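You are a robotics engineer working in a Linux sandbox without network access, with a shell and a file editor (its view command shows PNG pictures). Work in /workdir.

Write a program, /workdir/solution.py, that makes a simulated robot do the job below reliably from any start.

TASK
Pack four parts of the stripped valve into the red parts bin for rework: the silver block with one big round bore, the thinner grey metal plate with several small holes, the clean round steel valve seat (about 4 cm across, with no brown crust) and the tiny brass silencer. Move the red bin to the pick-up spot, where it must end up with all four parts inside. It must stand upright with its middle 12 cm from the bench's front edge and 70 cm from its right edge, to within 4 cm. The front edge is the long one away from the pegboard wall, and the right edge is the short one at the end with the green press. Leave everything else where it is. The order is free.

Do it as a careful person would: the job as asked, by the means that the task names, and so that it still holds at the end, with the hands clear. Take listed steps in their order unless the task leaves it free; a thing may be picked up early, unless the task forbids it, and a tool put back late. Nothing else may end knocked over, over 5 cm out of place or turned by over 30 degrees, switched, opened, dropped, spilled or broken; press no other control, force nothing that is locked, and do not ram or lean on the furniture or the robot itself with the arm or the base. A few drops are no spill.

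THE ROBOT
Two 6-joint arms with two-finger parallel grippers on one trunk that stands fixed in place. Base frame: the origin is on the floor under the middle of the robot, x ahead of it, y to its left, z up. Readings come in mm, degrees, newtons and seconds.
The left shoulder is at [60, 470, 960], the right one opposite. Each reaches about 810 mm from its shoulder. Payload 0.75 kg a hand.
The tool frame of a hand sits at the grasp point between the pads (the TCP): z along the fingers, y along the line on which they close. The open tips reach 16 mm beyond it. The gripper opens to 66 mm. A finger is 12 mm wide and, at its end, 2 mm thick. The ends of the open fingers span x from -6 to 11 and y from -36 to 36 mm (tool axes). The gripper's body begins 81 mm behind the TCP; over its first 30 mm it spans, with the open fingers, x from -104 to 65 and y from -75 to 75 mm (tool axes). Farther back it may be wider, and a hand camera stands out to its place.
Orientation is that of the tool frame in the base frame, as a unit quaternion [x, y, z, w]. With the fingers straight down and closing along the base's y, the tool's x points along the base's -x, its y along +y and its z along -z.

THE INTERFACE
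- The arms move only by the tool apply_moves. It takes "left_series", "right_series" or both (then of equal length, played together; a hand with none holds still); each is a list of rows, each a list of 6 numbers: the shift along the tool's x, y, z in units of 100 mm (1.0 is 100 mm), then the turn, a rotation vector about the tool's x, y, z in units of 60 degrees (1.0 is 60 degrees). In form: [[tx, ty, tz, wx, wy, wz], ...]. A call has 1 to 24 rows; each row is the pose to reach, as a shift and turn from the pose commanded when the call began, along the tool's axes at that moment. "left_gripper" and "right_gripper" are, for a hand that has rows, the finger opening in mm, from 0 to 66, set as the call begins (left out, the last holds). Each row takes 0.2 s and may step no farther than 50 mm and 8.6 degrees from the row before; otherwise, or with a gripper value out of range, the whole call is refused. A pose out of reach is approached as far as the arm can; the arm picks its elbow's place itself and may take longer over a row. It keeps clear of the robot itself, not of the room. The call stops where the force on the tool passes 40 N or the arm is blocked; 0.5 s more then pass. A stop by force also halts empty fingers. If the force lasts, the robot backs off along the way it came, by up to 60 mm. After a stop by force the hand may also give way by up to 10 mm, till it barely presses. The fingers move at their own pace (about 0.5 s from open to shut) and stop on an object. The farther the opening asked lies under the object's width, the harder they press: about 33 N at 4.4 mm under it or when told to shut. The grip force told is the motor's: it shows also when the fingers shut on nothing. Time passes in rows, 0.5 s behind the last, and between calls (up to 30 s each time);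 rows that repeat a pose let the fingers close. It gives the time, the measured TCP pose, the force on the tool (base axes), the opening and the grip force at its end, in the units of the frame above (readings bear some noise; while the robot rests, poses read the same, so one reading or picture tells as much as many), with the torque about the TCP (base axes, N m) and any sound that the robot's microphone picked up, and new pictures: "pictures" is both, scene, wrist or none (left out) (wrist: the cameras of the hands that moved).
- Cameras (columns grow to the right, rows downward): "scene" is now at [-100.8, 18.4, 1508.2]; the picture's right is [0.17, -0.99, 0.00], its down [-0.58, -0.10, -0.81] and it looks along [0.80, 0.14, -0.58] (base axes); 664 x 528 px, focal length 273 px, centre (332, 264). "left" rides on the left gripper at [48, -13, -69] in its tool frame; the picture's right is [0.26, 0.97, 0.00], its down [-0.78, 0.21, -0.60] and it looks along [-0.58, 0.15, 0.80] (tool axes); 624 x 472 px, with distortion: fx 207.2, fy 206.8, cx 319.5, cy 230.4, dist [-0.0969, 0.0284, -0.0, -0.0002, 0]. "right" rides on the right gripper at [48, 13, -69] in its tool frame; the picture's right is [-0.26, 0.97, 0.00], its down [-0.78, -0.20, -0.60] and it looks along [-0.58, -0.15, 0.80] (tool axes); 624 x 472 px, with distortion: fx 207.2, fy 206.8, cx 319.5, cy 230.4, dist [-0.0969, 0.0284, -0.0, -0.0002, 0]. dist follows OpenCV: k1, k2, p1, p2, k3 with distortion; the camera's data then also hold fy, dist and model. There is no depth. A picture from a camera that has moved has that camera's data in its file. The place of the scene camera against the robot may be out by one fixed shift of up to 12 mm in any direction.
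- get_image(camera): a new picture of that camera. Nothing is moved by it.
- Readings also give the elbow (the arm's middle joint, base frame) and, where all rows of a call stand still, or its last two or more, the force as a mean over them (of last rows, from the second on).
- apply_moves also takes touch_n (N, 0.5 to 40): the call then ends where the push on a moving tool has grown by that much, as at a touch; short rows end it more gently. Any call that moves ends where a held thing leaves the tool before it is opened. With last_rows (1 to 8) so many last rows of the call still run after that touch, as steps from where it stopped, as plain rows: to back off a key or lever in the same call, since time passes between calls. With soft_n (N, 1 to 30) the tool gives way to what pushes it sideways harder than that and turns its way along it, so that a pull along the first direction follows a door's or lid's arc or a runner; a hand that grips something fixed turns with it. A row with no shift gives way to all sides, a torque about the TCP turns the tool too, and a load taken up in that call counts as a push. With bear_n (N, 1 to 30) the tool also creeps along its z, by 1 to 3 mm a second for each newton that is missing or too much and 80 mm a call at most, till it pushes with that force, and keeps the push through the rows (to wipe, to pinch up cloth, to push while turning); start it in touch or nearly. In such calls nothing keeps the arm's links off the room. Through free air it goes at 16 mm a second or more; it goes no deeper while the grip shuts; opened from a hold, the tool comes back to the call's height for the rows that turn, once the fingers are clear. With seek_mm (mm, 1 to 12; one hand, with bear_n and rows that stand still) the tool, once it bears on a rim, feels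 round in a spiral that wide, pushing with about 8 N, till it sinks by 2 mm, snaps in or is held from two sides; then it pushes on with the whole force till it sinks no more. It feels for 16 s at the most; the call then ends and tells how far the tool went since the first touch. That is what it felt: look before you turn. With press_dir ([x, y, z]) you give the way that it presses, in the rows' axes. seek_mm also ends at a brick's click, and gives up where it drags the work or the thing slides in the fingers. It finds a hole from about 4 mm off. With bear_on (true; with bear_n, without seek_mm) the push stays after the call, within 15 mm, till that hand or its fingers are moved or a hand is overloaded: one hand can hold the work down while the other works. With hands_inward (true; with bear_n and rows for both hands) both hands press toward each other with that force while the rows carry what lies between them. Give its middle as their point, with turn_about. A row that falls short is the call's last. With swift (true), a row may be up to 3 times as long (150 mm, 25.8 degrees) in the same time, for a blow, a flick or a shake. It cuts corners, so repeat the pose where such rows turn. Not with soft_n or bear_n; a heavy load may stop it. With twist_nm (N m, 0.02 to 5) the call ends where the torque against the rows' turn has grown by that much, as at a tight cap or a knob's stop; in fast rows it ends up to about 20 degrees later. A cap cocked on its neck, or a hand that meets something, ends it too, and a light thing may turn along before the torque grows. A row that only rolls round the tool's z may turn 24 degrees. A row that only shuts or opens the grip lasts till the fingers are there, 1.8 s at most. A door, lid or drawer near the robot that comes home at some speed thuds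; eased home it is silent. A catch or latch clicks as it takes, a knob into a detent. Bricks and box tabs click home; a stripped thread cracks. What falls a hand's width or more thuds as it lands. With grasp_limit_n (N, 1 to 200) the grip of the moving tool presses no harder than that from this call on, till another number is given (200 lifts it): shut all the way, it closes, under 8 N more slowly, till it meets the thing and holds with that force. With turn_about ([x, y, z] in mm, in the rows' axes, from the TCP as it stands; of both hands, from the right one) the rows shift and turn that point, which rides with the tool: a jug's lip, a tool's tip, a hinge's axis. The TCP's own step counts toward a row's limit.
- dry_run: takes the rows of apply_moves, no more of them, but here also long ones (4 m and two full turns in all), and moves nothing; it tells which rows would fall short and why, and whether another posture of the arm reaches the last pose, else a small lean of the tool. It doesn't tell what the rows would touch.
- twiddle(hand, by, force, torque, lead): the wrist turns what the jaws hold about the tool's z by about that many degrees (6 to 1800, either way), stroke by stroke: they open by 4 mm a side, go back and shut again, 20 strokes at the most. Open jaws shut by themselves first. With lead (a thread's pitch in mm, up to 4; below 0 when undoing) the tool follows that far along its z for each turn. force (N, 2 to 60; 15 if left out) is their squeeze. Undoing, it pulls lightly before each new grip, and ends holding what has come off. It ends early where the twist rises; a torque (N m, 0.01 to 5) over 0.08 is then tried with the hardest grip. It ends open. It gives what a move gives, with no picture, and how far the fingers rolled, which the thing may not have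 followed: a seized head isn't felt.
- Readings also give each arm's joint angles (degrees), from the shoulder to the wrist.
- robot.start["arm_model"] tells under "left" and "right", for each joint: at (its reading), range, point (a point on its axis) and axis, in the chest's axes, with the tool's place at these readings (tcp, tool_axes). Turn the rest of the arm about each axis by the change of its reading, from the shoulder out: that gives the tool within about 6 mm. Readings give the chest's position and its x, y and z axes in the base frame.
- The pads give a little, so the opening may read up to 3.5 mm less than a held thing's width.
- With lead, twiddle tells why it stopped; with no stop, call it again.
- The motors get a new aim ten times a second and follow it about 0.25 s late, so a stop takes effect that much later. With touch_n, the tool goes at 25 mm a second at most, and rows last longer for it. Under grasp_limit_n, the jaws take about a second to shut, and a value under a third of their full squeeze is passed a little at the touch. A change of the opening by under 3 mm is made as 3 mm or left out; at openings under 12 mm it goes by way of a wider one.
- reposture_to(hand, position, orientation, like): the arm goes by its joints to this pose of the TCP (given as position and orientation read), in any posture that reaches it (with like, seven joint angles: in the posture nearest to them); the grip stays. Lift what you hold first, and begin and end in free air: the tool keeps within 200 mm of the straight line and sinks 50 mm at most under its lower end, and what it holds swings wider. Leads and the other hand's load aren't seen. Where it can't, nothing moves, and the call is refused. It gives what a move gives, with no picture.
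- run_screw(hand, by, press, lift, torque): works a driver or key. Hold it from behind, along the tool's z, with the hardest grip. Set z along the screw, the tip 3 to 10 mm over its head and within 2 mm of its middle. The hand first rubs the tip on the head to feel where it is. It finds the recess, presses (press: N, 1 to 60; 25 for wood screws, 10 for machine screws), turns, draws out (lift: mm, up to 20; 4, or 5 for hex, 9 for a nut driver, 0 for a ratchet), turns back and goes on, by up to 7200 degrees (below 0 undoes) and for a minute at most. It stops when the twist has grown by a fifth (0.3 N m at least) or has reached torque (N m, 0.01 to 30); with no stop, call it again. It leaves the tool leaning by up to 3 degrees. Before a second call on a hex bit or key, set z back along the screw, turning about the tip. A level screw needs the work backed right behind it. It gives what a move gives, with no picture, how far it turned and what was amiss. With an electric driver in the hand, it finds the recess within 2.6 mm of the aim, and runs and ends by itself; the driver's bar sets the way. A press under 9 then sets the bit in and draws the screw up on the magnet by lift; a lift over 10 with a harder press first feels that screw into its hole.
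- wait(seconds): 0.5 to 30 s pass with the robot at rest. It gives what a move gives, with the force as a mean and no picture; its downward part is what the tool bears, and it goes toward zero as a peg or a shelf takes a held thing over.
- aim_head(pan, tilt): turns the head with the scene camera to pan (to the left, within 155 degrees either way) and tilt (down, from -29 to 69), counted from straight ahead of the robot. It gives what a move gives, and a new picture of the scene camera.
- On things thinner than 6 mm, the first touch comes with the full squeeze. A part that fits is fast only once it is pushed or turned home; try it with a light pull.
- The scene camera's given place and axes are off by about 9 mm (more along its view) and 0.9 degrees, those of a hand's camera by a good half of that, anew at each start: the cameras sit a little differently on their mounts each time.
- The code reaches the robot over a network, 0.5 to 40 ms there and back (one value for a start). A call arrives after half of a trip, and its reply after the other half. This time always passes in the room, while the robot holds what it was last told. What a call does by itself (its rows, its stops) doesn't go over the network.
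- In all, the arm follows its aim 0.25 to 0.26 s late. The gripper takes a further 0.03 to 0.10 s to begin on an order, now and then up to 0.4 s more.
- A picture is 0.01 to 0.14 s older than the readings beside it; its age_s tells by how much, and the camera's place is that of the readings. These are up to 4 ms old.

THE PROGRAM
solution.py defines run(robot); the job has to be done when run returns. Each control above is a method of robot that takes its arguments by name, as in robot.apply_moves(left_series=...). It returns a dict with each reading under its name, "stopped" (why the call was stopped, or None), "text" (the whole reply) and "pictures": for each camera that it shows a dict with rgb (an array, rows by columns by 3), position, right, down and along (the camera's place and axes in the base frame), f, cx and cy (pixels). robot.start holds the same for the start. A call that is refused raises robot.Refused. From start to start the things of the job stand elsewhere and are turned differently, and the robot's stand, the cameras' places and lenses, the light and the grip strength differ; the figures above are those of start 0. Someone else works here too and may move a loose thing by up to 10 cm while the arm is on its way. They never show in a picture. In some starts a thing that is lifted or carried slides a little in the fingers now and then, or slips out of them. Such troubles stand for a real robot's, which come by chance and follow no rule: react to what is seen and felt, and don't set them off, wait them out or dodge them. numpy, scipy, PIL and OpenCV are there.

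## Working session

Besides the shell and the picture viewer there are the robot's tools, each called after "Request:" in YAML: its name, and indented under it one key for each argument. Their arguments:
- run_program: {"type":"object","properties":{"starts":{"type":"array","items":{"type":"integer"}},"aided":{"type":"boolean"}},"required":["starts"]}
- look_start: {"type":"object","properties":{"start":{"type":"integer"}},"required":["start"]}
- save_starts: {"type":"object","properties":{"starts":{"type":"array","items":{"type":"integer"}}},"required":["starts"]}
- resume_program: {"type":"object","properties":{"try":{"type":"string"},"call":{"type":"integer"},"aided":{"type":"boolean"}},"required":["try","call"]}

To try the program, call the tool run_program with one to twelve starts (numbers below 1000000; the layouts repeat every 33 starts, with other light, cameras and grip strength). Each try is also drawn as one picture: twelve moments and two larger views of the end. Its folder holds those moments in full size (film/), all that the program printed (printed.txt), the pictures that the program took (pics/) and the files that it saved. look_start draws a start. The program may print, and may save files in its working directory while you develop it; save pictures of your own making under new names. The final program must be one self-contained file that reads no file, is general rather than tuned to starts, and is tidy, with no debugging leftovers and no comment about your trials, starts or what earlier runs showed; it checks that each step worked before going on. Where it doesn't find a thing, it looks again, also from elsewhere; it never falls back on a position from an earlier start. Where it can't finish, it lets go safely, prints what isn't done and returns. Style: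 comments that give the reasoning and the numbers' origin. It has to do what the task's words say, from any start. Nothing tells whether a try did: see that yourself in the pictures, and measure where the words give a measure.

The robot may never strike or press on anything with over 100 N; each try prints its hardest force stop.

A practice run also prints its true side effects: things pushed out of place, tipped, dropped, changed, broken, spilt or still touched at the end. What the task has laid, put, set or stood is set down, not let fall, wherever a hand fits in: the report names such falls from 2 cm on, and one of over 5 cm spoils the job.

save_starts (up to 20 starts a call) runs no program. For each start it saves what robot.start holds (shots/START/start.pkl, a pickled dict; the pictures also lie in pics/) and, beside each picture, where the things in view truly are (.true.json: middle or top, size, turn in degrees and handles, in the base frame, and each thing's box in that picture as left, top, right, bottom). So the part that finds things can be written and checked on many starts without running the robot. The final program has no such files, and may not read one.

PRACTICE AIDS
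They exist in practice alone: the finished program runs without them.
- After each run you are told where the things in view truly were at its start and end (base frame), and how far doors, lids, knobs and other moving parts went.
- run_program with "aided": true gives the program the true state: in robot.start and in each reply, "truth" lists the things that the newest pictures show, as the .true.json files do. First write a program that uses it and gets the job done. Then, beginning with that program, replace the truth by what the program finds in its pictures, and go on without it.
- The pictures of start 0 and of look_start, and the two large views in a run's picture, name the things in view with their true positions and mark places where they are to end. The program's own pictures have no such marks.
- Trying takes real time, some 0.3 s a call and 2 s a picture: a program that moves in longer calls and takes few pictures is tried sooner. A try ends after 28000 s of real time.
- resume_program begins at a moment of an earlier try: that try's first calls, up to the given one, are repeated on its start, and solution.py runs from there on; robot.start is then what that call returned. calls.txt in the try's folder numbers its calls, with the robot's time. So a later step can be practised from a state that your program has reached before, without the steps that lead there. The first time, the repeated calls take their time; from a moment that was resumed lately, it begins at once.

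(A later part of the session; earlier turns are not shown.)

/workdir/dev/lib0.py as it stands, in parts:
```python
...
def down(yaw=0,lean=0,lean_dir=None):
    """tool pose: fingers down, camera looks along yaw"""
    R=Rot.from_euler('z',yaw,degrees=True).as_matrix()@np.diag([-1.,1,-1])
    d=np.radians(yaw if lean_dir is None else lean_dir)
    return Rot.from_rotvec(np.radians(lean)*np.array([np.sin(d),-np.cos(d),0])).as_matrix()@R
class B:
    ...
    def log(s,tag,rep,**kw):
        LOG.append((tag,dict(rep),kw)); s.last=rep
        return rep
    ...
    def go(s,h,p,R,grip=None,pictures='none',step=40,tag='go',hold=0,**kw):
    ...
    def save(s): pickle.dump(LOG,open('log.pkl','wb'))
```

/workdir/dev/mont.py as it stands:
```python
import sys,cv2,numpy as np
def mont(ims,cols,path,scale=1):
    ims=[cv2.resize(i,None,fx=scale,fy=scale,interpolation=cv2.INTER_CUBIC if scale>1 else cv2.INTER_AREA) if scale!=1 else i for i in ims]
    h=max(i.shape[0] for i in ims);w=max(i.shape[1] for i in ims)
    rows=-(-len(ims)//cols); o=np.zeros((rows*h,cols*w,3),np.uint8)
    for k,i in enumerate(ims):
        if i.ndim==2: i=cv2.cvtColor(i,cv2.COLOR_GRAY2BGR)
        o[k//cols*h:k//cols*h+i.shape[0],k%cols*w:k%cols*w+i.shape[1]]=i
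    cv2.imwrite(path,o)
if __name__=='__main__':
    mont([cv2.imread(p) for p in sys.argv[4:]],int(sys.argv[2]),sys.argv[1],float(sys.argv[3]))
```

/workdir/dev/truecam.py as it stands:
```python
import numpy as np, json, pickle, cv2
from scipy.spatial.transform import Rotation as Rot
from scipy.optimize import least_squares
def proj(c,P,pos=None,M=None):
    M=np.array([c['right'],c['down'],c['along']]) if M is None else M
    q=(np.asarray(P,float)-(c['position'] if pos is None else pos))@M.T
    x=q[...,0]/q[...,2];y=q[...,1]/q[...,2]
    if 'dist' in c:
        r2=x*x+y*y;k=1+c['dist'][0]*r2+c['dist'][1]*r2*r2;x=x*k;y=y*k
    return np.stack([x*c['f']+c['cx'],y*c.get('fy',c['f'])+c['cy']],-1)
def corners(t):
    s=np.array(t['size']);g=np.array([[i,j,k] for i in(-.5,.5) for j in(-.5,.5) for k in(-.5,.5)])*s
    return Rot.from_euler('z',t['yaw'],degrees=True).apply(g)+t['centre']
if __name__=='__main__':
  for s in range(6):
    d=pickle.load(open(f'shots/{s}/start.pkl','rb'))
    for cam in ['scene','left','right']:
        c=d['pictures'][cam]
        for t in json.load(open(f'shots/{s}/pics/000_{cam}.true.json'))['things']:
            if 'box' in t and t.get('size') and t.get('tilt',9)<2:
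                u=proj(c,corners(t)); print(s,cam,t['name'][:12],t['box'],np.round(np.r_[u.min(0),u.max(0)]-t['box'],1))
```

Request:
run_program:
  starts: [0,1,3,6,7,8,9,10]
  aided: true

```text
start 0: the program ran to its end; ended at 44 s after 21 calls; force stops 0; side effects: none; picture: runs/005_start0/film.png
truly, at the start (base frame, mm): valve seat middle [551.0, 241.0, 899.0], turned -76.0 degrees; rework bin top [424.0, -71.0, 884.0], turned -3.0 degrees; cylinder block middle [322.0, 112.0, 894.0], turned -176.0 degrees; manifold plate middle [363.0, 372.0, 888.0], turned 155.0 degrees; rework bin middle [424.0, -71.0, 920.0], turned -3.0 degrees; workbench top top [630.0, 150.0, 880.0], turned -90.0 degrees; dust cap middle [605.0, -155.0, 948.0], turned -86.0 degrees; vice jaw middle [310.0, 1010.0, 950.0], slid to 0.0 (shut 0.0, open 80.0); vice screw bar middle [235.0, 1010.0, 926.0], turned to 0.0 degrees (shut 0.0, open 200.0); dispensing valve body middle [604.0, -155.0, 916.0], turned -86.0 degrees; solenoid coil middle [590.0, 625.0, 895.0], turned -80.0 degrees; coil tester switch middle [578.0, 525.0, 892.0], turned to -25.0 degrees (shut -25.0, open 25.0)
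truly, at the end (base frame, mm): valve seat middle [551.0, 241.0, 899.0], turned -76.0 degrees; rework bin middle [424.0, -71.0, 920.0], turned -3.0 degrees; workbench top top [630.0, 150.0, 880.0], turned -90.0 degrees; test record slip middle [375.0, -716.0, 881.0], its own corners [[325.0, -682.0, 880.0], [325.0, -750.0, 880.0], [425.0, -750.0, 880.0], [425.0, -682.0, 880.0]], 100% lying open; test record slip middle [379.0, -788.0, 881.0], its own corners [[329.0, -754.0, 880.0], [329.0, -822.0, 880.0], [429.0, -822.0, 880.0], [429.0, -754.0, 880.0]], 100% lying open; test record slip middle [375.0, -860.0, 881.0], its own corners [[325.0, -826.0, 880.0], [325.0, -894.0, 881.0], [425.0, -894.0, 880.0], [425.0, -826.0, 880.0]], 100% lying open; blue rag middle [429.0, -543.0, 881.0], its own corners [[291.0, -426.0, 881.0], [307.0, -664.0, 881.0], [550.0, -652.0, 881.0], [535.0, -414.0, 882.0]], 100% lying open; rubber stamp middle [490.0, -845.0, 918.0], turned -90.0 degrees
truly, parts that move: vice jaw slides from 0 (shut) to 80 (open) mm: 0 at the start, 0 to 0 on the way, 0 at the end; vice screw bar turns from 0 (shut) to 200 (open) degrees: 0 at the start, 0 to 0 on the way, 0 at the end; coil tester switch turns from -25 (shut) to 25 (open) degrees: -25 at the start, -25 to -25 on the way, -25 at the end; clamp pad slides from 0 (shut) to 3 (open) mm: -0 at the start, -0 to -0 on the way, -0 at the end; measure button slides from 0 (shut) to 3 (open) mm: -0 at the start, -0 to -0 on the way, -0 at the end; gland nut turns from 0 (shut) to 360 (open) degrees: 0 at the start, 0 to 0 on the way, 0 at the end

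start 1: the program ran to its end; ended at 46 s after 21 calls; force stops 0; side effects: none; picture: runs/005_start1/film.png
truly, at the start (base frame, mm): valve seat middle [467.0, 209.0, 899.0], turned 124.0 degrees; rework bin top [377.0, -85.0, 884.0], turned 111.0 degrees; cylinder block middle [382.0, 53.0, 894.0], turned 39.0 degrees; manifold plate middle [408.0, 156.0, 888.0], turned 174.0 degrees; rework bin middle [377.0, -85.0, 920.0], turned 111.0 degrees; workbench top top [580.0, 50.0, 880.0], turned -90.0 degrees; dust cap middle [555.0, -255.0, 948.0], turned -86.0 degrees; dispensing valve body middle [554.0, -255.0, 916.0], turned -86.0 degrees; dust cap middle [650.0, -260.0, 948.0], turned -97.0 degrees; gland nut middle [603.0, 164.0, 891.0], turned to 0.0 degrees (shut 0.0, open 360.0); coil connector middle [609.0, 187.0, 891.0], turned -88.0 degrees; dispensing valve body middle [649.0, -260.0, 916.0], turned -97.0 degrees; hex key middle [545.0, -420.0, 881.0], turned -85.0 degrees; measure button middle [565.0, 355.0, 918.0], slid to -0.0 (shut 0.0, open 3.0)
truly, at the end (base frame, mm): valve seat middle [467.0, 209.0, 899.0], turned 124.0 degrees; cylinder block middle [382.0, 53.0, 894.0], turned 39.0 degrees; manifold plate middle [408.0, 156.0, 888.0], turned 174.0 degrees; rework bin middle [377.0, -85.0, 920.0], turned 111.0 degrees; workbench top top [580.0, 50.0, 880.0], turned -90.0 degrees; test record slip middle [325.0, -816.0, 881.0], its own corners [[275.0, -782.0, 880.0], [275.0, -850.0, 880.0], [375.0, -850.0, 880.0], [375.0, -782.0, 880.0]], 100% lying open; blue rag middle [379.0, -643.0, 881.0], its own corners [[241.0, -526.0, 881.0], [257.0, -764.0, 881.0], [500.0, -752.0, 881.0], [485.0, -514.0,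 882.0]], 100% lying open; test record slip middle [329.0, -888.0, 881.0], its own corners [[279.0, -854.0, 880.0], [279.0, -922.0, 880.0], [379.0, -922.0, 880.0], [379.0, -854.0, 880.0]], 100% lying open; ink pad middle [435.0, -845.0, 886.0], turned -88.0 degrees; test record slip middle [325.0, -960.0, 881.0], its own corners [[275.0, -926.0, 880.0], [275.0, -994.0, 881.0], [375.0, -994.0, 880.0], [375.0, -926.0, 880.0]], 100% lying open; rubber stamp middle [440.0, -945.0, 918.0], turned -90.0 degrees; stem guide block middle [545.0, -780.0, 895.0], turned -82.0 degrees; cross screwdriver middle [555.0, -620.0, 895.0], turned 86.0 degrees; bronze bush middle [540.0, -865.0, 912.0], slid to 0.0 (shut 0.0, open 10.0)
truly, parts that move: gland nut turns from 0 (shut) to 360 (open) degrees: 0 at the start, 0 to 0 on the way, 0 at the end; measure button slides from 0 (shut) to 3 (open) mm: -0 at the start, -0 to -0 on the way, -0 at the end; vice jaw slides from 0 (shut) to 80 (open) mm: 0 at the start, 0 to 0 on the way, 0 at the end; vice screw bar turns from 0 (shut) to 200 (open) degrees: 0 at the start, 0 to 0 on the way, 0 at the end; bronze bush slides from 0 (shut) to 10 (open) mm: 0 at the start, 0 to 0 on the way, 0 at the end; parts scale tare button slides from 0 (shut) to 2 (open) mm: -0 at the start, -0 to -0 on the way, -0 at the end; clamp pad slides from 0 (shut) to 3 (open) mm: -0 at the start, -0 to -0 on the way, -0 at the end; clamp bar turns from -3 (shut) to 90 (open) degrees: 82 at the start, 82 to 82 on the way, 82 at the end

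start 3: the program ran to its end; ended at 46 s after 21 calls; force stops 0; side effects: none; picture: runs/005_start3/film.png
truly, at the start (base frame, mm): valve seat middle [464.0, 106.0, 899.0], turned 93.0 degrees; rework bin top [486.0, -3.0, 884.0], turned -97.0 degrees; cylinder block middle [503.0, 164.0, 894.0], turned 93.0 degrees; manifold plate middle [452.0, 305.0, 888.0], turned 10.0 degrees; rework bin middle [486.0, -3.0, 920.0], turned -97.0 degrees; workbench top top [630.0, 100.0, 880.0], turned -90.0 degrees; dust cap middle [605.0, -205.0, 948.0], turned -86.0 degrees; dispensing valve body middle [604.0, -205.0, 916.0], turned -86.0 degrees
truly, at the end (base frame, mm): valve seat middle [464.0, 106.0, 899.0], turned 93.0 degrees; rework bin top [486.0, -3.0, 884.0], turned -97.0 degrees; cylinder block middle [503.0, 164.0, 894.0], turned 93.0 degrees; manifold plate middle [452.0, 305.0, 888.0], turned 10.0 degrees; rework bin middle [486.0, -3.0, 920.0], turned -97.0 degrees; test record slip middle [375.0, -766.0, 881.0], its own corners [[325.0, -732.0, 880.0], [325.0, -800.0, 880.0], [425.0, -800.0, 880.0], [425.0, -732.0, 880.0]], 100% lying open; test record slip middle [379.0, -838.0, 881.0], its own corners [[329.0, -804.0, 880.0], [329.0, -872.0, 880.0], [429.0, -872.0, 880.0], [429.0, -804.0, 880.0]], 100% lying open; blue rag middle [429.0, -593.0, 881.0], its own corners [[291.0, -476.0, 881.0], [307.0, -714.0, 881.0], [550.0, -702.0, 881.0], [535.0, -465.0, 882.0]], 100% lying open; test record slip middle [375.0, -910.0, 881.0], its own corners [[325.0, -876.0, 880.0], [325.0, -944.0, 881.0], [425.0, -944.0, 880.0], [425.0, -876.0, 880.0]], 100% lying open; ink pad middle [485.0, -795.0, 886.0], turned -88.0 degrees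; rubber stamp middle [490.0, -895.0, 918.0], turned -90.0 degrees
truly, parts that move: vice jaw slides from 0 (shut) to 80 (open) mm: 0 at the start, 0 to 0 on the way, 0 at the end; clamp pad slides from 0 (shut) to 3 (open) mm: -0 at the start, -0 to -0 on the way, -0 at the end; clamp bar turns from -3 (shut) to 90 (open) degrees: 82 at the start, 82 to 82 on the way, 82 at the end; gland nut turns from 0 (shut) to 360 (open) degrees: 0 at the start, 0 to 0 on the way, 0 at the end; coil tester switch turns from -25 (shut) to 25 (open) degrees: -25 at the start, -25 to -25 on the way, -25 at the end; measure button slides from 0 (shut) to 3 (open) mm: -0 at the start, -0 to -0 on the way, -0 at the end

start 6: the program ran to its end; ended at 49 s after 23 calls; force stops 0; side effects: none; picture: runs/005_start6/film.png
truly, at the start (base frame, mm): valve seat middle [426.0, 71.0, 899.0], turned -155.0 degrees; rework bin top [426.0, -63.0, 884.0], turned 96.0 degrees; cylinder block middle [299.0, 56.0, 894.0], turned -84.0 degrees; manifold plate middle [362.0, 300.0, 888.0], turned -27.0 degrees; rework bin middle [426.0, -63.0, 920.0], turned 96.0 degrees; workbench top top [580.0, 50.0, 880.0], turned -90.0 degrees; dust cap middle [555.0, -255.0, 948.0], turned -86.0 degrees; dispensing valve body middle [554.0, -255.0, 916.0], turned -86.0 degrees; dust cap middle [650.0, -260.0, 948.0], turned -97.0 degrees; gland nut middle [603.0, 164.0, 891.0], turned to 0.0 degrees (shut 0.0, open 360.0); dispensing valve body middle [649.0, -260.0, 916.0], turned -97.0 degrees; coil connector middle [609.0, 187.0, 891.0], turned -88.0 degrees
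truly, at the end (base frame, mm): valve seat middle [474.0, 121.0, 899.0], turned -157.0 degrees; cylinder block middle [299.0, 56.0, 894.0], turned -84.0 degrees; rework bin middle [426.0, -63.0, 920.0], turned 96.0 degrees; workbench top top [580.0, 50.0, 880.0], turned -90.0 degrees; test record slip middle [325.0, -816.0, 881.0], its own corners [[275.0, -782.0, 880.0], [275.0, -850.0, 880.0], [375.0, -850.0, 880.0], [375.0, -782.0, 880.0]], 100% lying open; blue rag middle [379.0, -643.0, 881.0], its own corners [[241.0, -526.0, 881.0], [257.0, -764.0, 881.0], [500.0, -752.0, 881.0], [485.0, -514.0, 882.0]], 100% lying open; test record slip middle [329.0, -888.0, 881.0], its own corners [[279.0, -854.0, 880.0], [279.0, -922.0, 880.0], [379.0, -922.0, 880.0], [379.0, -854.0, 880.0]], 100% lying open; ink pad middle [435.0, -845.0, 886.0], turned -88.0 degrees; test record slip middle [325.0, -960.0, 881.0], its own corners [[275.0, -926.0, 880.0], [275.0, -994.0, 881.0], [375.0, -994.0, 880.0], [375.0, -926.0, 880.0]], 100% lying open; rubber stamp middle [440.0, -945.0, 918.0], turned -90.0 degrees; cross screwdriver middle [555.0, -620.0, 895.0], turned 86.0 degrees
truly, parts that move: gland nut turns from 0 (shut) to 360 (open) degrees: 0 at the start, 0 to 0 on the way, 0 at the end; vice jaw slides from 0 (shut) to 80 (open) mm: 0 at the start, 0 to 0 on the way, 0 at the end; parts scale tare button slides from 0 (shut) to 2 (open) mm: -0 at the start, -0 to -0 on the way, -0 at the end; bronze bush slides from 0 (shut) to 10 (open) mm: 0 at the start, 0 to 0 on the way, 0 at the end; clamp pad slides from 0 (shut) to 3 (open) mm: -0 at the start, -0 to -0 on the way, -0 at the end; clamp bar turns from -3 (shut) to 90 (open) degrees: 82 at the start, 82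 to 82 on the way, 82 at the end; measure button slides from 0 (shut) to 3 (open) mm: -0 at the start, -0 to -0 on the way, -0 at the end
sil [479.0, -209.0, 886.0]

start 7: the program ran to its end; ended at 45 s after 21 calls; force stops 0; side effects: none; picture: runs/005_start7/film.png
truly, at the start (base frame, mm): valve seat middle [377.0, 91.0, 899.0], turned 159.0 degrees; rework bin top [371.0, -71.0, 884.0], turned -40.0 degrees; cylinder block middle [376.0, 170.0, 894.0], turned -29.0 degrees; manifold plate middle [459.0, 175.0, 888.0], turned 163.0 degrees; rework bin middle [371.0, -71.0, 920.0], turned -40.0 degrees; workbench top top [580.0, 50.0, 880.0], turned -90.0 degrees; dust cap middle [555.0, -255.0, 948.0], turned -86.0 degrees; dispensing valve body middle [554.0, -255.0, 916.0], turned -86.0 degrees; dust cap middle [650.0, -260.0, 948.0], turned -97.0 degrees; gland nut middle [603.0, 164.0, 891.0], turned to 0.0 degrees (shut 0.0, open 360.0); dispensing valve body middle [649.0, -260.0, 916.0], turned -97.0 degrees; coil connector middle [609.0, 187.0, 891.0], turned -88.0 degrees
truly, at the end (base frame, mm): valve seat middle [377.0, 91.0, 899.0], turned 159.0 degrees; cylinder block middle [376.0, 170.0, 894.0], turned -29.0 degrees; manifold plate middle [459.0, 175.0, 888.0], turned 163.0 degrees; rework bin middle [371.0, -71.0, 920.0], turned -40.0 degrees; workbench top top [580.0, 50.0, 880.0], turned -90.0 degrees; blue rag middle [379.0, -643.0, 881.0], its own corners [[241.0, -526.0, 881.0], [257.0, -764.0, 881.0], [500.0, -752.0, 881.0], [485.0, -515.0, 882.0]], 100% lying open; test record slip middle [325.0, -816.0, 881.0], its own corners [[275.0, -782.0, 880.0], [275.0, -850.0, 880.0], [375.0, -850.0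, 880.0], [375.0, -782.0, 880.0]], 100% lying open; test record slip middle [329.0, -888.0, 881.0], its own corners [[279.0, -854.0, 880.0], [279.0, -922.0, 880.0], [379.0, -922.0, 880.0], [379.0, -854.0, 880.0]], 100% lying open; ink pad middle [435.0, -845.0, 886.0], turned -88.0 degrees; test record slip middle [325.0, -960.0, 881.0], its own corners [[275.0, -926.0, 880.0], [275.0, -994.0, 881.0], [375.0, -994.0, 880.0], [375.0, -926.0, 880.0]], 100% lying open; rubber stamp middle [440.0, -945.0, 918.0], turned -90.0 degrees; cross screwdriver middle [555.0, -620.0, 895.0], turned 86.0 degrees; bronze bush middle [540.0, -865.0, 912.0], slid to 0.0 (shut 0.0, open 10.0)
truly, parts that move: gland nut turns from 0 (shut) to 360 (open) degrees: 0 at the start, 0 to 0 on the way, 0 at the end; vice jaw slides from 0 (shut) to 80 (open) mm: 0 at the start, 0 to 0 on the way, 0 at the end; bronze bush slides from 0 (shut) to 10 (open) mm: 0 at the start, 0 to 0 on the way, 0 at the end; parts scale tare button slides from 0 (shut) to 2 (open) mm: -0 at the start, -0 to -0 on the way, -0 at the end; clamp pad slides from 0 (shut) to 3 (open) mm: -0 at the start, -0 to -0 on the way, -0 at the end; clamp bar turns from -3 (shut) to 90 (open) degrees: 82 at the start, 82 to 82 on the way, 82 at the end; measure button slides from 0 (shut) to 3 (open) mm: -0 at the start, -0 to -0 on the way, -0 at the end; coil tester switch turns from -25 (shut) to 25 (open) degrees: -25 at the start, -25 to -25 on the way, -25 at the end

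start 8: the program ran to its end; ended at 45 s after 21 calls; force stops 0; side effects: none; picture: runs/005_start8/film.png
truly, at the start (base frame, mm): valve seat middle [422.0, 49.0, 899.0], turned -167.0 degrees; rework bin top [326.0, -168.0, 884.0], turned 160.0 degrees; cylinder block middle [255.0, 167.0, 894.0], turned -30.0 degrees; manifold plate middle [368.0, 165.0, 888.0], turned 11.0 degrees; rework bin middle [326.0, -168.0, 920.0], turned 160.0 degrees; workbench top top [530.0, 50.0, 880.0], turned -90.0 degrees; dust cap middle [505.0, -255.0, 948.0], turned -86.0 degrees; dispensing valve body middle [504.0, -255.0, 916.0], turned -86.0 degrees; dust cap middle [600.0, -260.0, 948.0], turned -97.0 degrees; gland nut middle [553.0, 164.0, 891.0], turned to 0.0 degrees (shut 0.0, open 360.0); dispensing valve body middle [599.0, -260.0, 916.0], turned -97.0 degrees; coil connector middle [559.0, 187.0, 891.0], turned -88.0 degrees; hex key middle [495.0, -420.0, 881.0], turned -85.0 degrees; solenoid valve middle [615.0, 183.0, 891.0], turned -88.0 degrees; grease brush middle [550.0, 285.0, 883.0], turned 2.0 degrees; piston middle [631.0, 71.0, 894.0], turned 96.0 degrees
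truly, at the end (base frame, mm): valve seat middle [428.0, 123.0, 899.0], turned -169.0 degrees; rework bin top [326.0, -168.0, 884.0], turned 160.0 degrees; manifold plate middle [368.0, 165.0, 888.0], turned 11.0 degrees; rework bin middle [326.0, -168.0, 920.0], turned 160.0 degrees; workbench top top [530.0, 50.0, 880.0], turned -90.0 degrees; blue rag middle [329.0, -643.0, 881.0], its own corners [[191.0, -526.0, 881.0], [207.0, -764.0, 881.0], [450.0, -752.0, 881.0], [435.0, -514.0, 882.0]], 100% lying open; test record slip middle [275.0, -816.0, 881.0], its own corners [[225.0, -782.0, 880.0], [225.0, -850.0, 880.0], [325.0, -850.0, 880.0], [325.0, -782.0, 880.0]], 100% lying open; test record slip middle [279.0, -888.0, 881.0], its own corners [[229.0, -854.0, 880.0], [229.0, -922.0, 880.0], [329.0, -922.0, 880.0], [329.0, -854.0, 880.0]], 100% lying open; ink pad middle [385.0, -845.0, 886.0], turned -88.0 degrees; test record slip middle [275.0, -960.0, 881.0], its own corners [[225.0, -926.0, 880.0], [225.0, -994.0, 881.0], [325.0, -994.0, 880.0], [325.0, -926.0, 880.0]], 100% lying open; rubber stamp middle [390.0, -945.0, 918.0], turned -90.0 degrees; cross screwdriver middle [505.0, -620.0, 895.0], turned 86.0 degrees; bronze bush middle [490.0, -865.0, 912.0], slid to 0.0 (shut 0.0, open 10.0); stem guide block middle [490.0, -865.0, 895.0], turned -96.0 degrees
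truly, parts that move: gland nut turns from 0 (shut) to 360 (open) degrees: 0 at the start, 0 to 0 on the way, 0 at the end; vice jaw slides from 0 (shut) to 80 (open) mm: 0 at the start, 0 to 0 on the way, 0 at the end; clamp pad slides from 0 (shut) to 3 (open) mm: -0 at the start, -0 to -0 on the way, -0 at the end; coil tester switch turns from -25 (shut) to 25 (open) degrees: -25 at the start, -25 to -25 on the way, -25 at the end; bronze bush slides from 0 (shut) to 10 (open) mm: 0 at the start, 0 to 0 on the way, 0 at the end; parts scale tare button slides from 0 (shut) to 2 (open) mm: -0 at the start, -0 to -0 on the way, -0 at the end; clamp bar turns from -3 (shut) to 90 (open) degrees: 82 at the start, 82 to 82 on the way, 82 at the end; measure button slides from 0 (shut) to 3 (open) mm: -0 at the start, -0 to -0 on the way, -0 at the end

start 9: the program ran to its end; ended at 45 s after 21 calls; force stops 0; side effects: none; picture: runs/005_start9/film.png
truly, at the start (base frame, mm): valve seat middle [491.0, 166.0, 899.0], turned 16.0 degrees; rework bin top [379.0, 0.0, 884.0], turned -82.0 degrees; cylinder block middle [341.0, 114.0, 894.0], turned -97.0 degrees; manifold plate middle [401.0, 227.0, 888.0], turned -145.0 degrees; rework bin middle [379.0, 0.0, 920.0], turned -82.0 degrees; workbench top top [580.0, 100.0, 880.0], turned -90.0 degrees; dust cap middle [555.0, -205.0, 948.0], turned -86.0 degrees; dispensing valve body middle [554.0, -205.0, 916.0], turned -86.0 degrees; gland nut middle [603.0, 214.0, 891.0], turned to 0.0 degrees (shut 0.0, open 360.0); coil connector middle [609.0, 237.0, 891.0], turned -88.0 degrees; grease brush middle [600.0, 335.0, 883.0], turned 2.0 degrees; solenoid valve middle [665.0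, 233.0, 891.0], turned -88.0 degrees; dust cap middle [650.0, -210.0, 948.0], turned -97.0 degrees
truly, at the end (base frame, mm): valve seat middle [491.0, 166.0, 899.0], turned 16.0 degrees; cylinder block middle [341.0, 114.0, 894.0], turned -97.0 degrees; manifold plate middle [401.0, 227.0, 888.0], turned -145.0 degrees; rework bin middle [379.0, 0.0, 920.0], turned -82.0 degrees; workbench top top [580.0, 100.0, 880.0], turned -90.0 degrees; test record slip middle [325.0, -766.0, 881.0], its own corners [[275.0, -732.0, 880.0], [275.0, -800.0, 880.0], [375.0, -800.0, 880.0], [375.0, -732.0, 880.0]], 100% lying open; test record slip middle [329.0, -838.0, 881.0], its own corners [[279.0, -804.0, 880.0], [279.0, -872.0, 880.0], [379.0, -872.0, 880.0], [379.0, -804.0, 880.0]], 100% lying open; blue rag middle [379.0, -593.0, 881.0], its own corners [[241.0, -476.0, 881.0], [257.0, -714.0, 881.0], [500.0, -702.0, 881.0], [485.0, -464.0, 882.0]], 100% lying open; ink pad middle [435.0, -795.0, 886.0], turned -88.0 degrees; test record slip middle [325.0, -910.0, 881.0], its own corners [[275.0, -876.0, 880.0], [275.0, -944.0, 881.0], [375.0, -944.0, 880.0], [375.0, -876.0, 880.0]], 100% lying open; rubber stamp middle [440.0, -895.0, 918.0], turned -90.0 degrees; stem guide block middle [540.0, -815.0, 895.0], turned -96.0 degrees; cross screwdriver middle [555.0, -570.0, 895.0], turned 86.0 degrees
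truly, parts that move: gland nut turns from 0 (shut) to 360 (open) degrees: 0 at the start, 0 to 0 on the way, 0 at the end; vice jaw slides from 0 (shut) to 80 (open) mm: 0 at the start, 0 to 0 on the way, 0 at the end; bronze bush slides from 0 (shut) to 10 (open) mm: 0 at the start, 0 to 0 on the way, 0 at the end; clamp pad slides from 0 (shut) to 3 (open) mm: -0 at the start, -0 to -0 on the way, -0 at the end; clamp bar turns from -3 (shut) to 90 (open) degrees: 82 at the start, 82 to 82 on the way, 82 at the end; tester power switch turns from -25 (shut) to 25 (open) degrees: -25 at the start, -25 to -25 on the way, -25 at the end; vice screw bar turns from 0 (shut) to 200 (open) degrees: 0 at the start, 0 to 0 on the way, 0 at the end; measure button slides from 0 (shut) to 3 (open) mm: -0 at the start, -0 to -0 on the way, -0 at the end

start 10: the program ran to its end; ended at 49 s after 23 calls; force stops 0; side effects: none; picture: runs/005_start10/film.png
truly, at the start (base frame, mm): valve seat middle [450.0, 150.0, 899.0], turned -149.0 degrees; rework bin top [350.0, -70.0, 884.0], turned 77.0 degrees; cylinder block middle [229.0, 149.0, 894.0], turned -175.0 degrees; manifold plate middle [424.0, 215.0, 888.0], turned 83.0 degrees; rework bin middle [350.0, -70.0, 920.0], turned 77.0 degrees; workbench top top [530.0, 100.0, 880.0], turned -90.0 degrees; dust cap middle [505.0, -205.0, 948.0], turned -86.0 degrees; dispensing valve body middle [504.0, -205.0, 916.0], turned -86.0 degrees; dust cap middle [600.0, -210.0, 948.0], turned -97.0 degrees; gland nut middle [553.0, 214.0, 891.0], turned to 0.0 degrees (shut 0.0, open 360.0); coil connector middle [559.0, 237.0, 891.0], turned -88.0 degrees; dispensing valve body middle [599.0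, -210.0, 916.0], turned -97.0 degrees; piston middle [631.0, 121.0, 894.0], turned 96.0 degrees; hex key middle [495.0, -370.0, 881.0], turned -85.0 degrees; solenoid valve middle [615.0, 233.0, 891.0], turned -88.0 degrees
truly, at the end (base frame, mm): valve seat middle [450.0, 150.0, 899.0], turned -149.0 degrees; rework bin top [322.0, -2.0, 884.0], turned 77.0 degrees; manifold plate middle [424.0, 215.0, 888.0], turned 83.0 degrees; rework bin middle [322.0, -2.0, 920.0], turned 77.0 degrees; workbench top top [530.0, 100.0, 880.0], turned -90.0 degrees; test record slip middle [275.0, -766.0, 881.0], its own corners [[225.0, -732.0, 880.0], [225.0, -800.0, 880.0], [325.0, -800.0, 880.0], [325.0, -732.0, 880.0]], 100% lying open; blue rag middle [329.0, -593.0, 881.0], its own corners [[191.0, -476.0, 881.0], [207.0, -714.0, 881.0], [450.0, -702.0, 881.0], [435.0, -464.0, 882.0]], 100% lying open; test record slip middle [279.0, -838.0, 881.0], its own corners [[229.0, -804.0, 880.0], [229.0, -872.0, 880.0], [329.0, -872.0, 880.0], [329.0, -804.0, 880.0]], 100% lying open; ink pad middle [385.0, -795.0, 886.0], turned -88.0 degrees; test record slip middle [275.0, -910.0, 881.0], its own corners [[225.0, -876.0, 880.0], [225.0, -944.0, 881.0], [325.0, -944.0, 880.0], [325.0, -876.0, 880.0]], 100% lying open; rubber stamp middle [390.0, -895.0, 918.0], turned -90.0 degrees; stem guide block middle [495.0, -730.0, 895.0], turned -82.0 degrees; bronze bush middle [490.0, -815.0, 912.0], slid to 0.0 (shut 0.0, open 10.0); cross screwdriver middle [505.0, -570.0, 895.0], turned 86.0 degrees; stem guide block middle [490.0, -815.0, 895.0], turned -96.0 degrees
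truly, parts that move: gland nut turns from 0 (shut) to 360 (open) degrees: 0 at the start, 0 to 0 on the way, 0 at the end; vice jaw slides from 0 (shut) to 80 (open) mm: 0 at the start, 0 to 0 on the way, 0 at the end; parts scale tare button slides from 0 (shut) to 2 (open) mm: -0 at the start, -0 to -0 on the way, -0 at the end; coil tester switch turns from -25 (shut) to 25 (open) degrees: -25 at the start, -25 to -25 on the way, -25 at the end; bronze bush slides from 0 (shut) to 10 (open) mm: 0 at the start, 0 to 0 on the way, 0 at the end; clamp pad slides from 0 (shut) to 3 (open) mm: -0 at the start, -0 to -0 on the way, -0 at the end; clamp bar turns from -3 (shut) to 90 (open) degrees: 82 at the start, 82 to 82 on the way, 82 at the end; vice screw bar turns from 0 (shut) to 200 (open) degrees: 0 at the start, 0 to 0 on the way, 0 at the end
sil [376.0, -176.0, 886.0]
```

```bash
cd /workdir
cat > dev/ut.py <<'E'
import pickle,cv2,numpy as np,sys,json,glob
from mont import mont
from truecam import proj,corners
from scipy.spatial.transform import Rotation as Rot
def load(run): return pickle.load(open(f'/workdir/runs/{run}/log.pkl','rb'))
def truth0(s):
    th={}
    for c in ['scene','left','right']:
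        for t in json.load(open(f'/workdir/shots/{s%33}/pics/000_{c}.true.json'))['things']:
            if t['name']=='dispensing valve body' and t['name'] in th and th[t['name']]['centre'][0]<t['centre'][0]: continue
            th[t['name']+('_top' if 'top' in t else '')]=t
    return th
def ortho(c,x0,x1,y0,y1,res,z=880):
    X,Y=np.meshgrid(np.arange(x1,x0,-res),np.arange(y1,y0,-res),indexing='ij')
    u=proj(c,np.dstack([X,Y,np.full_like(X,z,dtype=float)])).astype('f4')
    return cv2.remap(c['rgb'][...,::-1],u[...,0],u[...,1],cv2.INTER_CUBIC)
E
cd dev; python3 -c "
from ut import *
ims=[]
for s in [0,1,3,6,7,8,9,10]:
    L=load(f'005_start{s}'); bx,by,_=truth0(s)['workbench top_top']['top']
    H=[r['pictures']['scene'] for t,r,k in L if t=='head']
    ims.append(ortho(H[5],bx-370,bx+80,by-560,by+420,1.0))
mont(ims,2,'../v/a.png')
"
```

```text
(no output)
```

View /workdir/v/a.png

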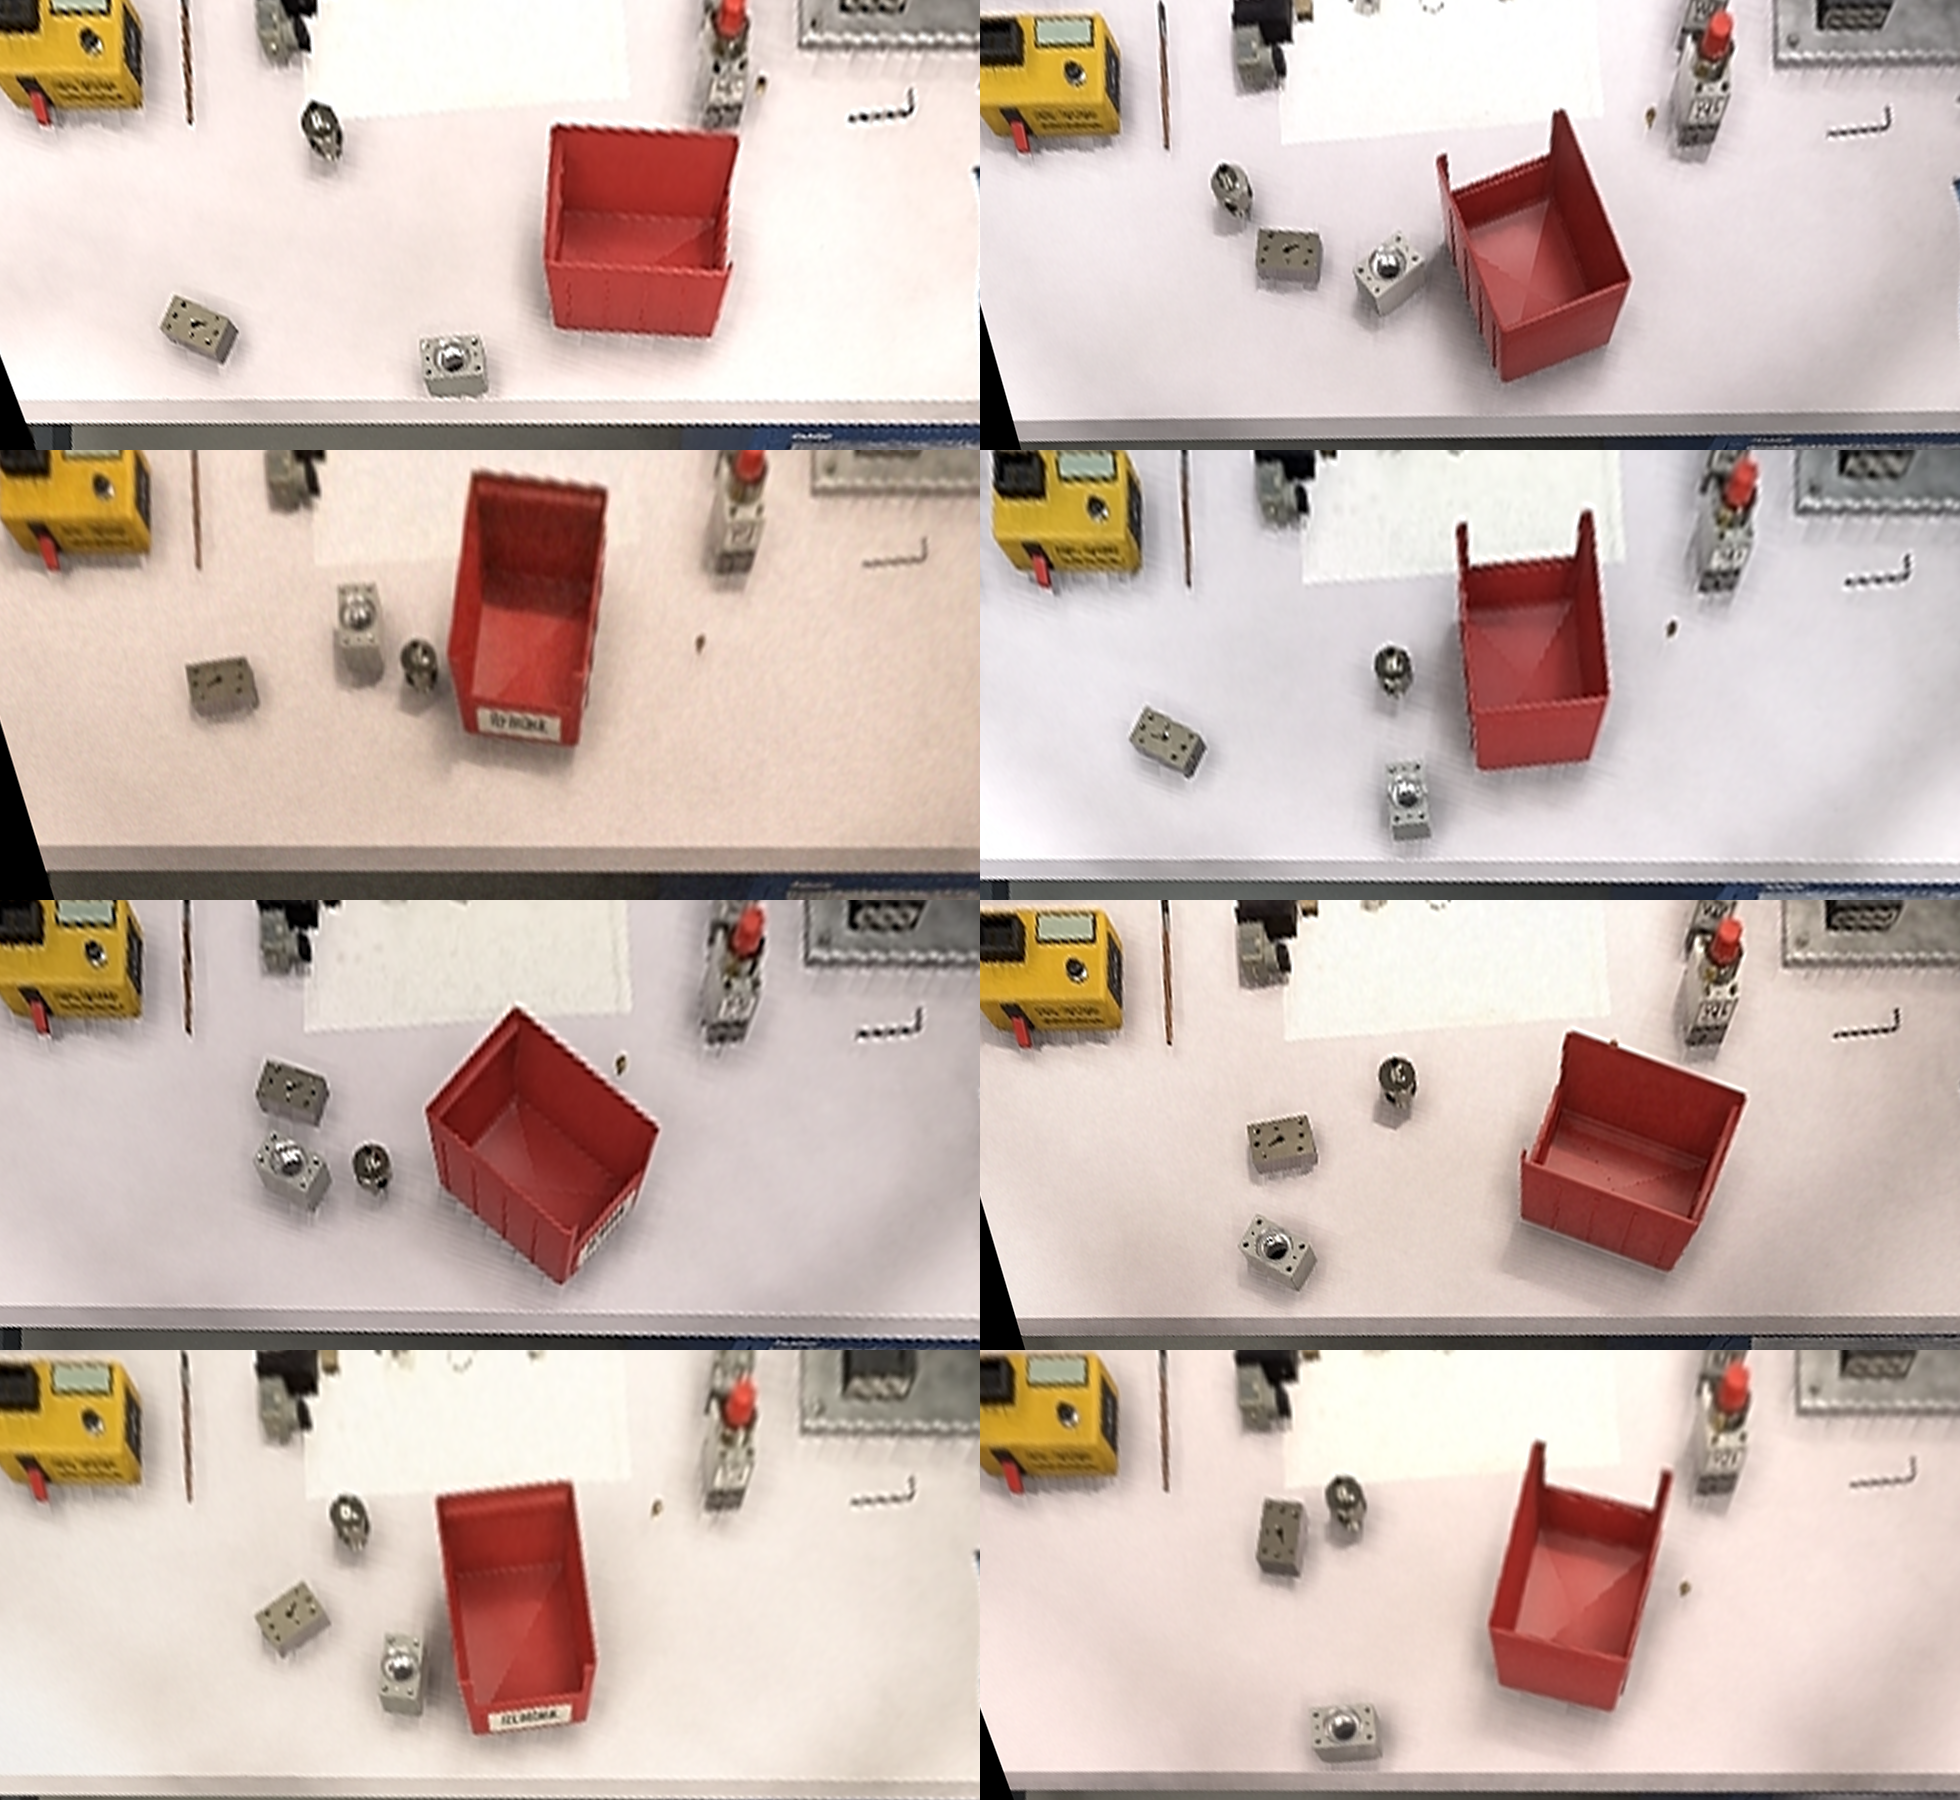

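```bash
cd /workdir/dev; python3 -c "
from ut import *
ims=[]
for s in [1,3,7,10]:
    L=load(f'005_start{s}')
    P=[(t,list(r['pictures'].values())[0]) for t,r,k in L if t in('manifold plate','cylinder block','valve seat')]
    for t,c in P[1::2]: ims.append(c['rgb'][10:250,190:450,::-1])
mont(ims,6,'../v/a.png',1.25)
ims=[]
for s in [6,10]:
    L=load(f'005_start{s}')
    ims+=[r['pictures']['right']['rgb'][:330,:,::-1] for t,r,k in L if t in('sil','bin')][1:]
mont(ims,2,'../v/b.png')
"
```

```text
(no output)
```

View /workdir/v/a.png

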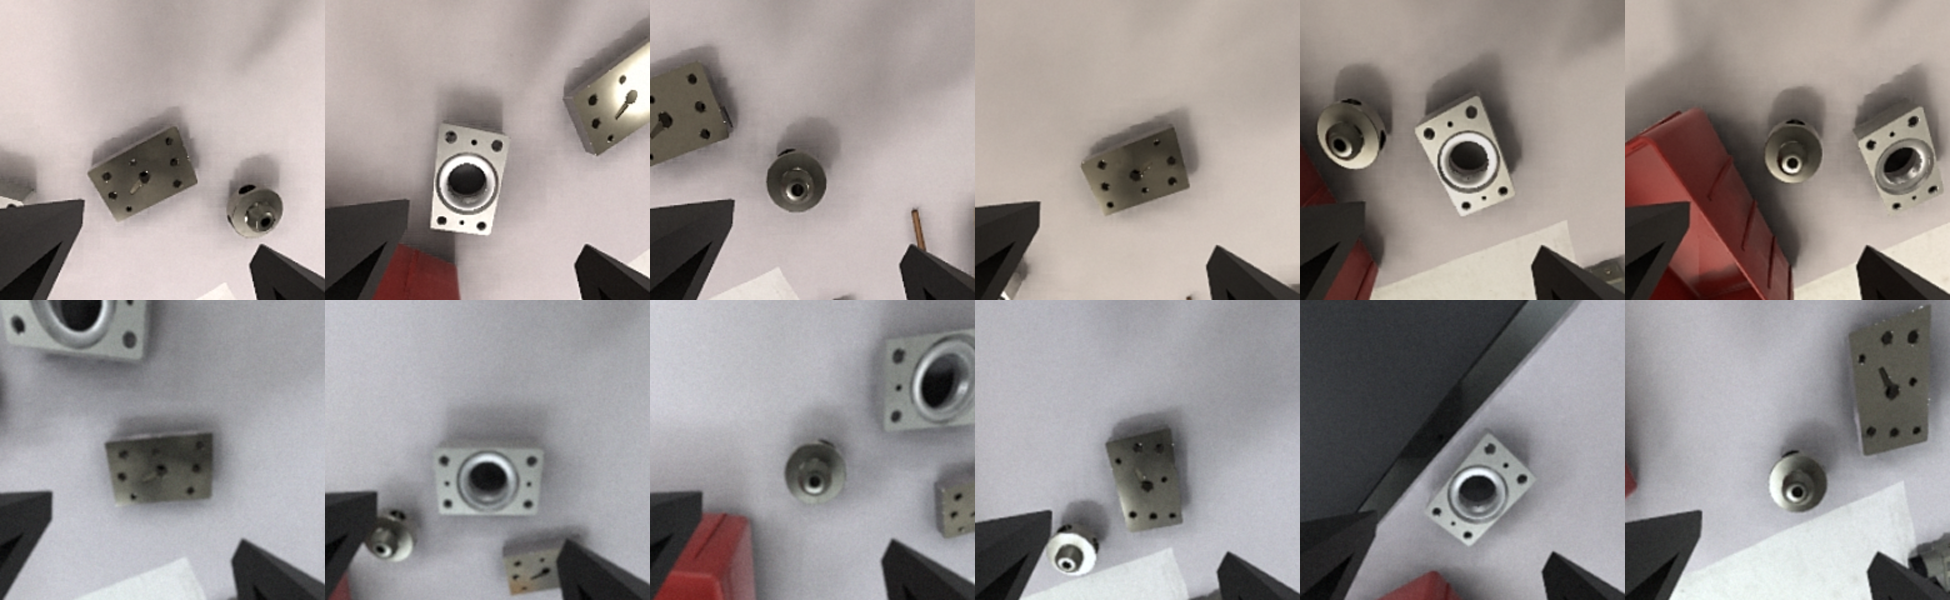

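View /workdir/v/b.png

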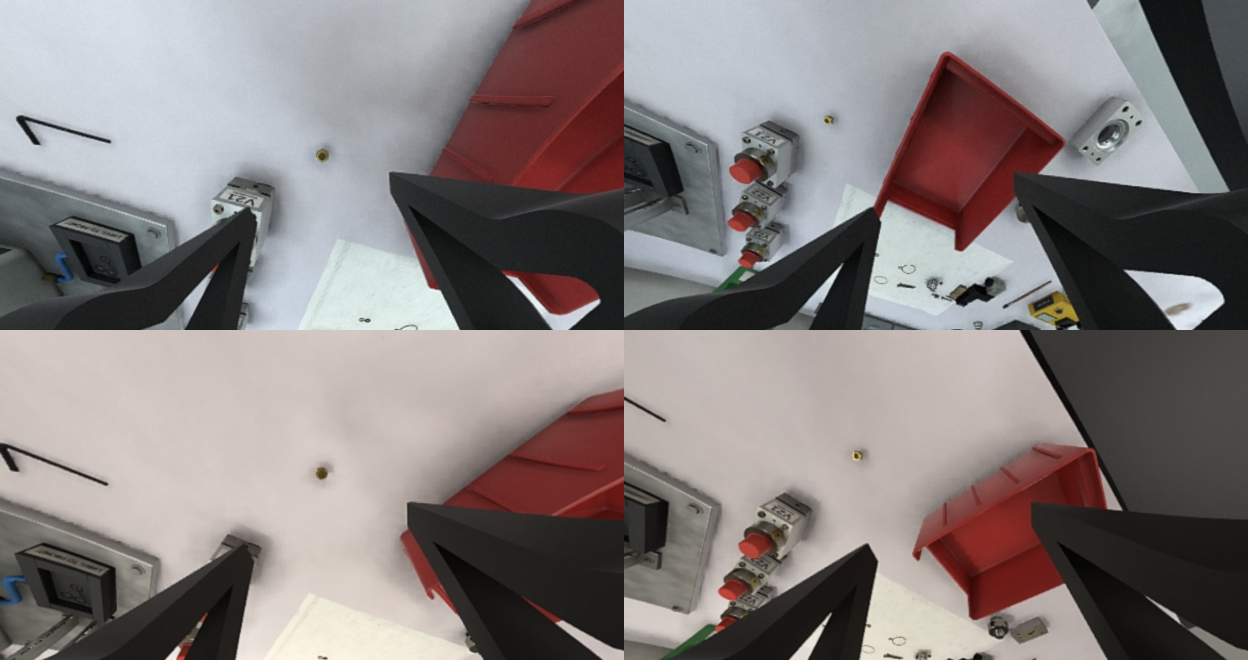

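```bash
cd /workdir; cat > dev/e4.py <<'E'
def run(robot):
    b=B(robot)
    try:
        b.go('right',[200,-680,1150],down(-50))
        # side views
        b.go('left',[400,300,1050],down(-20,30))
        b.go('left',[500,260,930],down(-20,35),pictures='wrist',hold=2,tag='side')
        b.go('left',[400,300,1000],down(-60,30))
        b.go('left',[340,165,930],down(-75,35),pictures='wrist',hold=2,tag='side')
        b.go('left',[340,165,1000],down(-75,35))
        b.go('left',[330,430,1000],down(-60,35))
        b.go('left',[340,420,925],down(-60,35),pictures='wrist',hold=2,tag='side')
        b.go('left',[340,450,1000],down(0))
        # touch tests on the bare bench
        for tn in [2,4,8]:
          for xy in [(340,480),(500,420)]:
            b.go('left',[*xy,925],down(0)); b.go('left',[*xy,925],down(0))
            b.go('left',[*xy,875],down(0),touch_n=tn,step=5,tag='touch%d'%tn,pictures='wrist')
            print(b.last['text'].split('\n')[0:2])
            r=b.log('z',robot.apply_moves(left_series=[[0,0,0,0,0,0]]*2)); print(r['left_position'],r['left_force'])
            r=b.log('z',robot.apply_moves(left_series=[[0,0,-.1,0,0,0]]*2)); print(r['left_position'],r['left_force'])
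        b.go('left',[200,680,1150],down(50))
        b.go('right',[400,-300,1050],down(80,20))
        b.go('right',[420,-230,960],down(90,30),pictures='wrist',hold=2,tag='side')
        b.go('right',[420,-230,1050],down(90,30))
        b.go('right',[300,-100,1020],down(10,30),pictures='wrist',hold=2,tag='side')
        b.go('right',[400,-100,1020],down(80,0),pictures='wrist',hold=2,tag='side')
        b.go('right',[560,-260,1020],down(45,25))
        b.go('right',[580,-235,915],down(50,25),pictures='wrist',hold=2,tag='side')
        b.go('right',[560,-260,1020],down(45,25))
    finally: b.save()
E
cat dev/lib0.py dev/e4.py > solution.py
```

```text
(no output)
```

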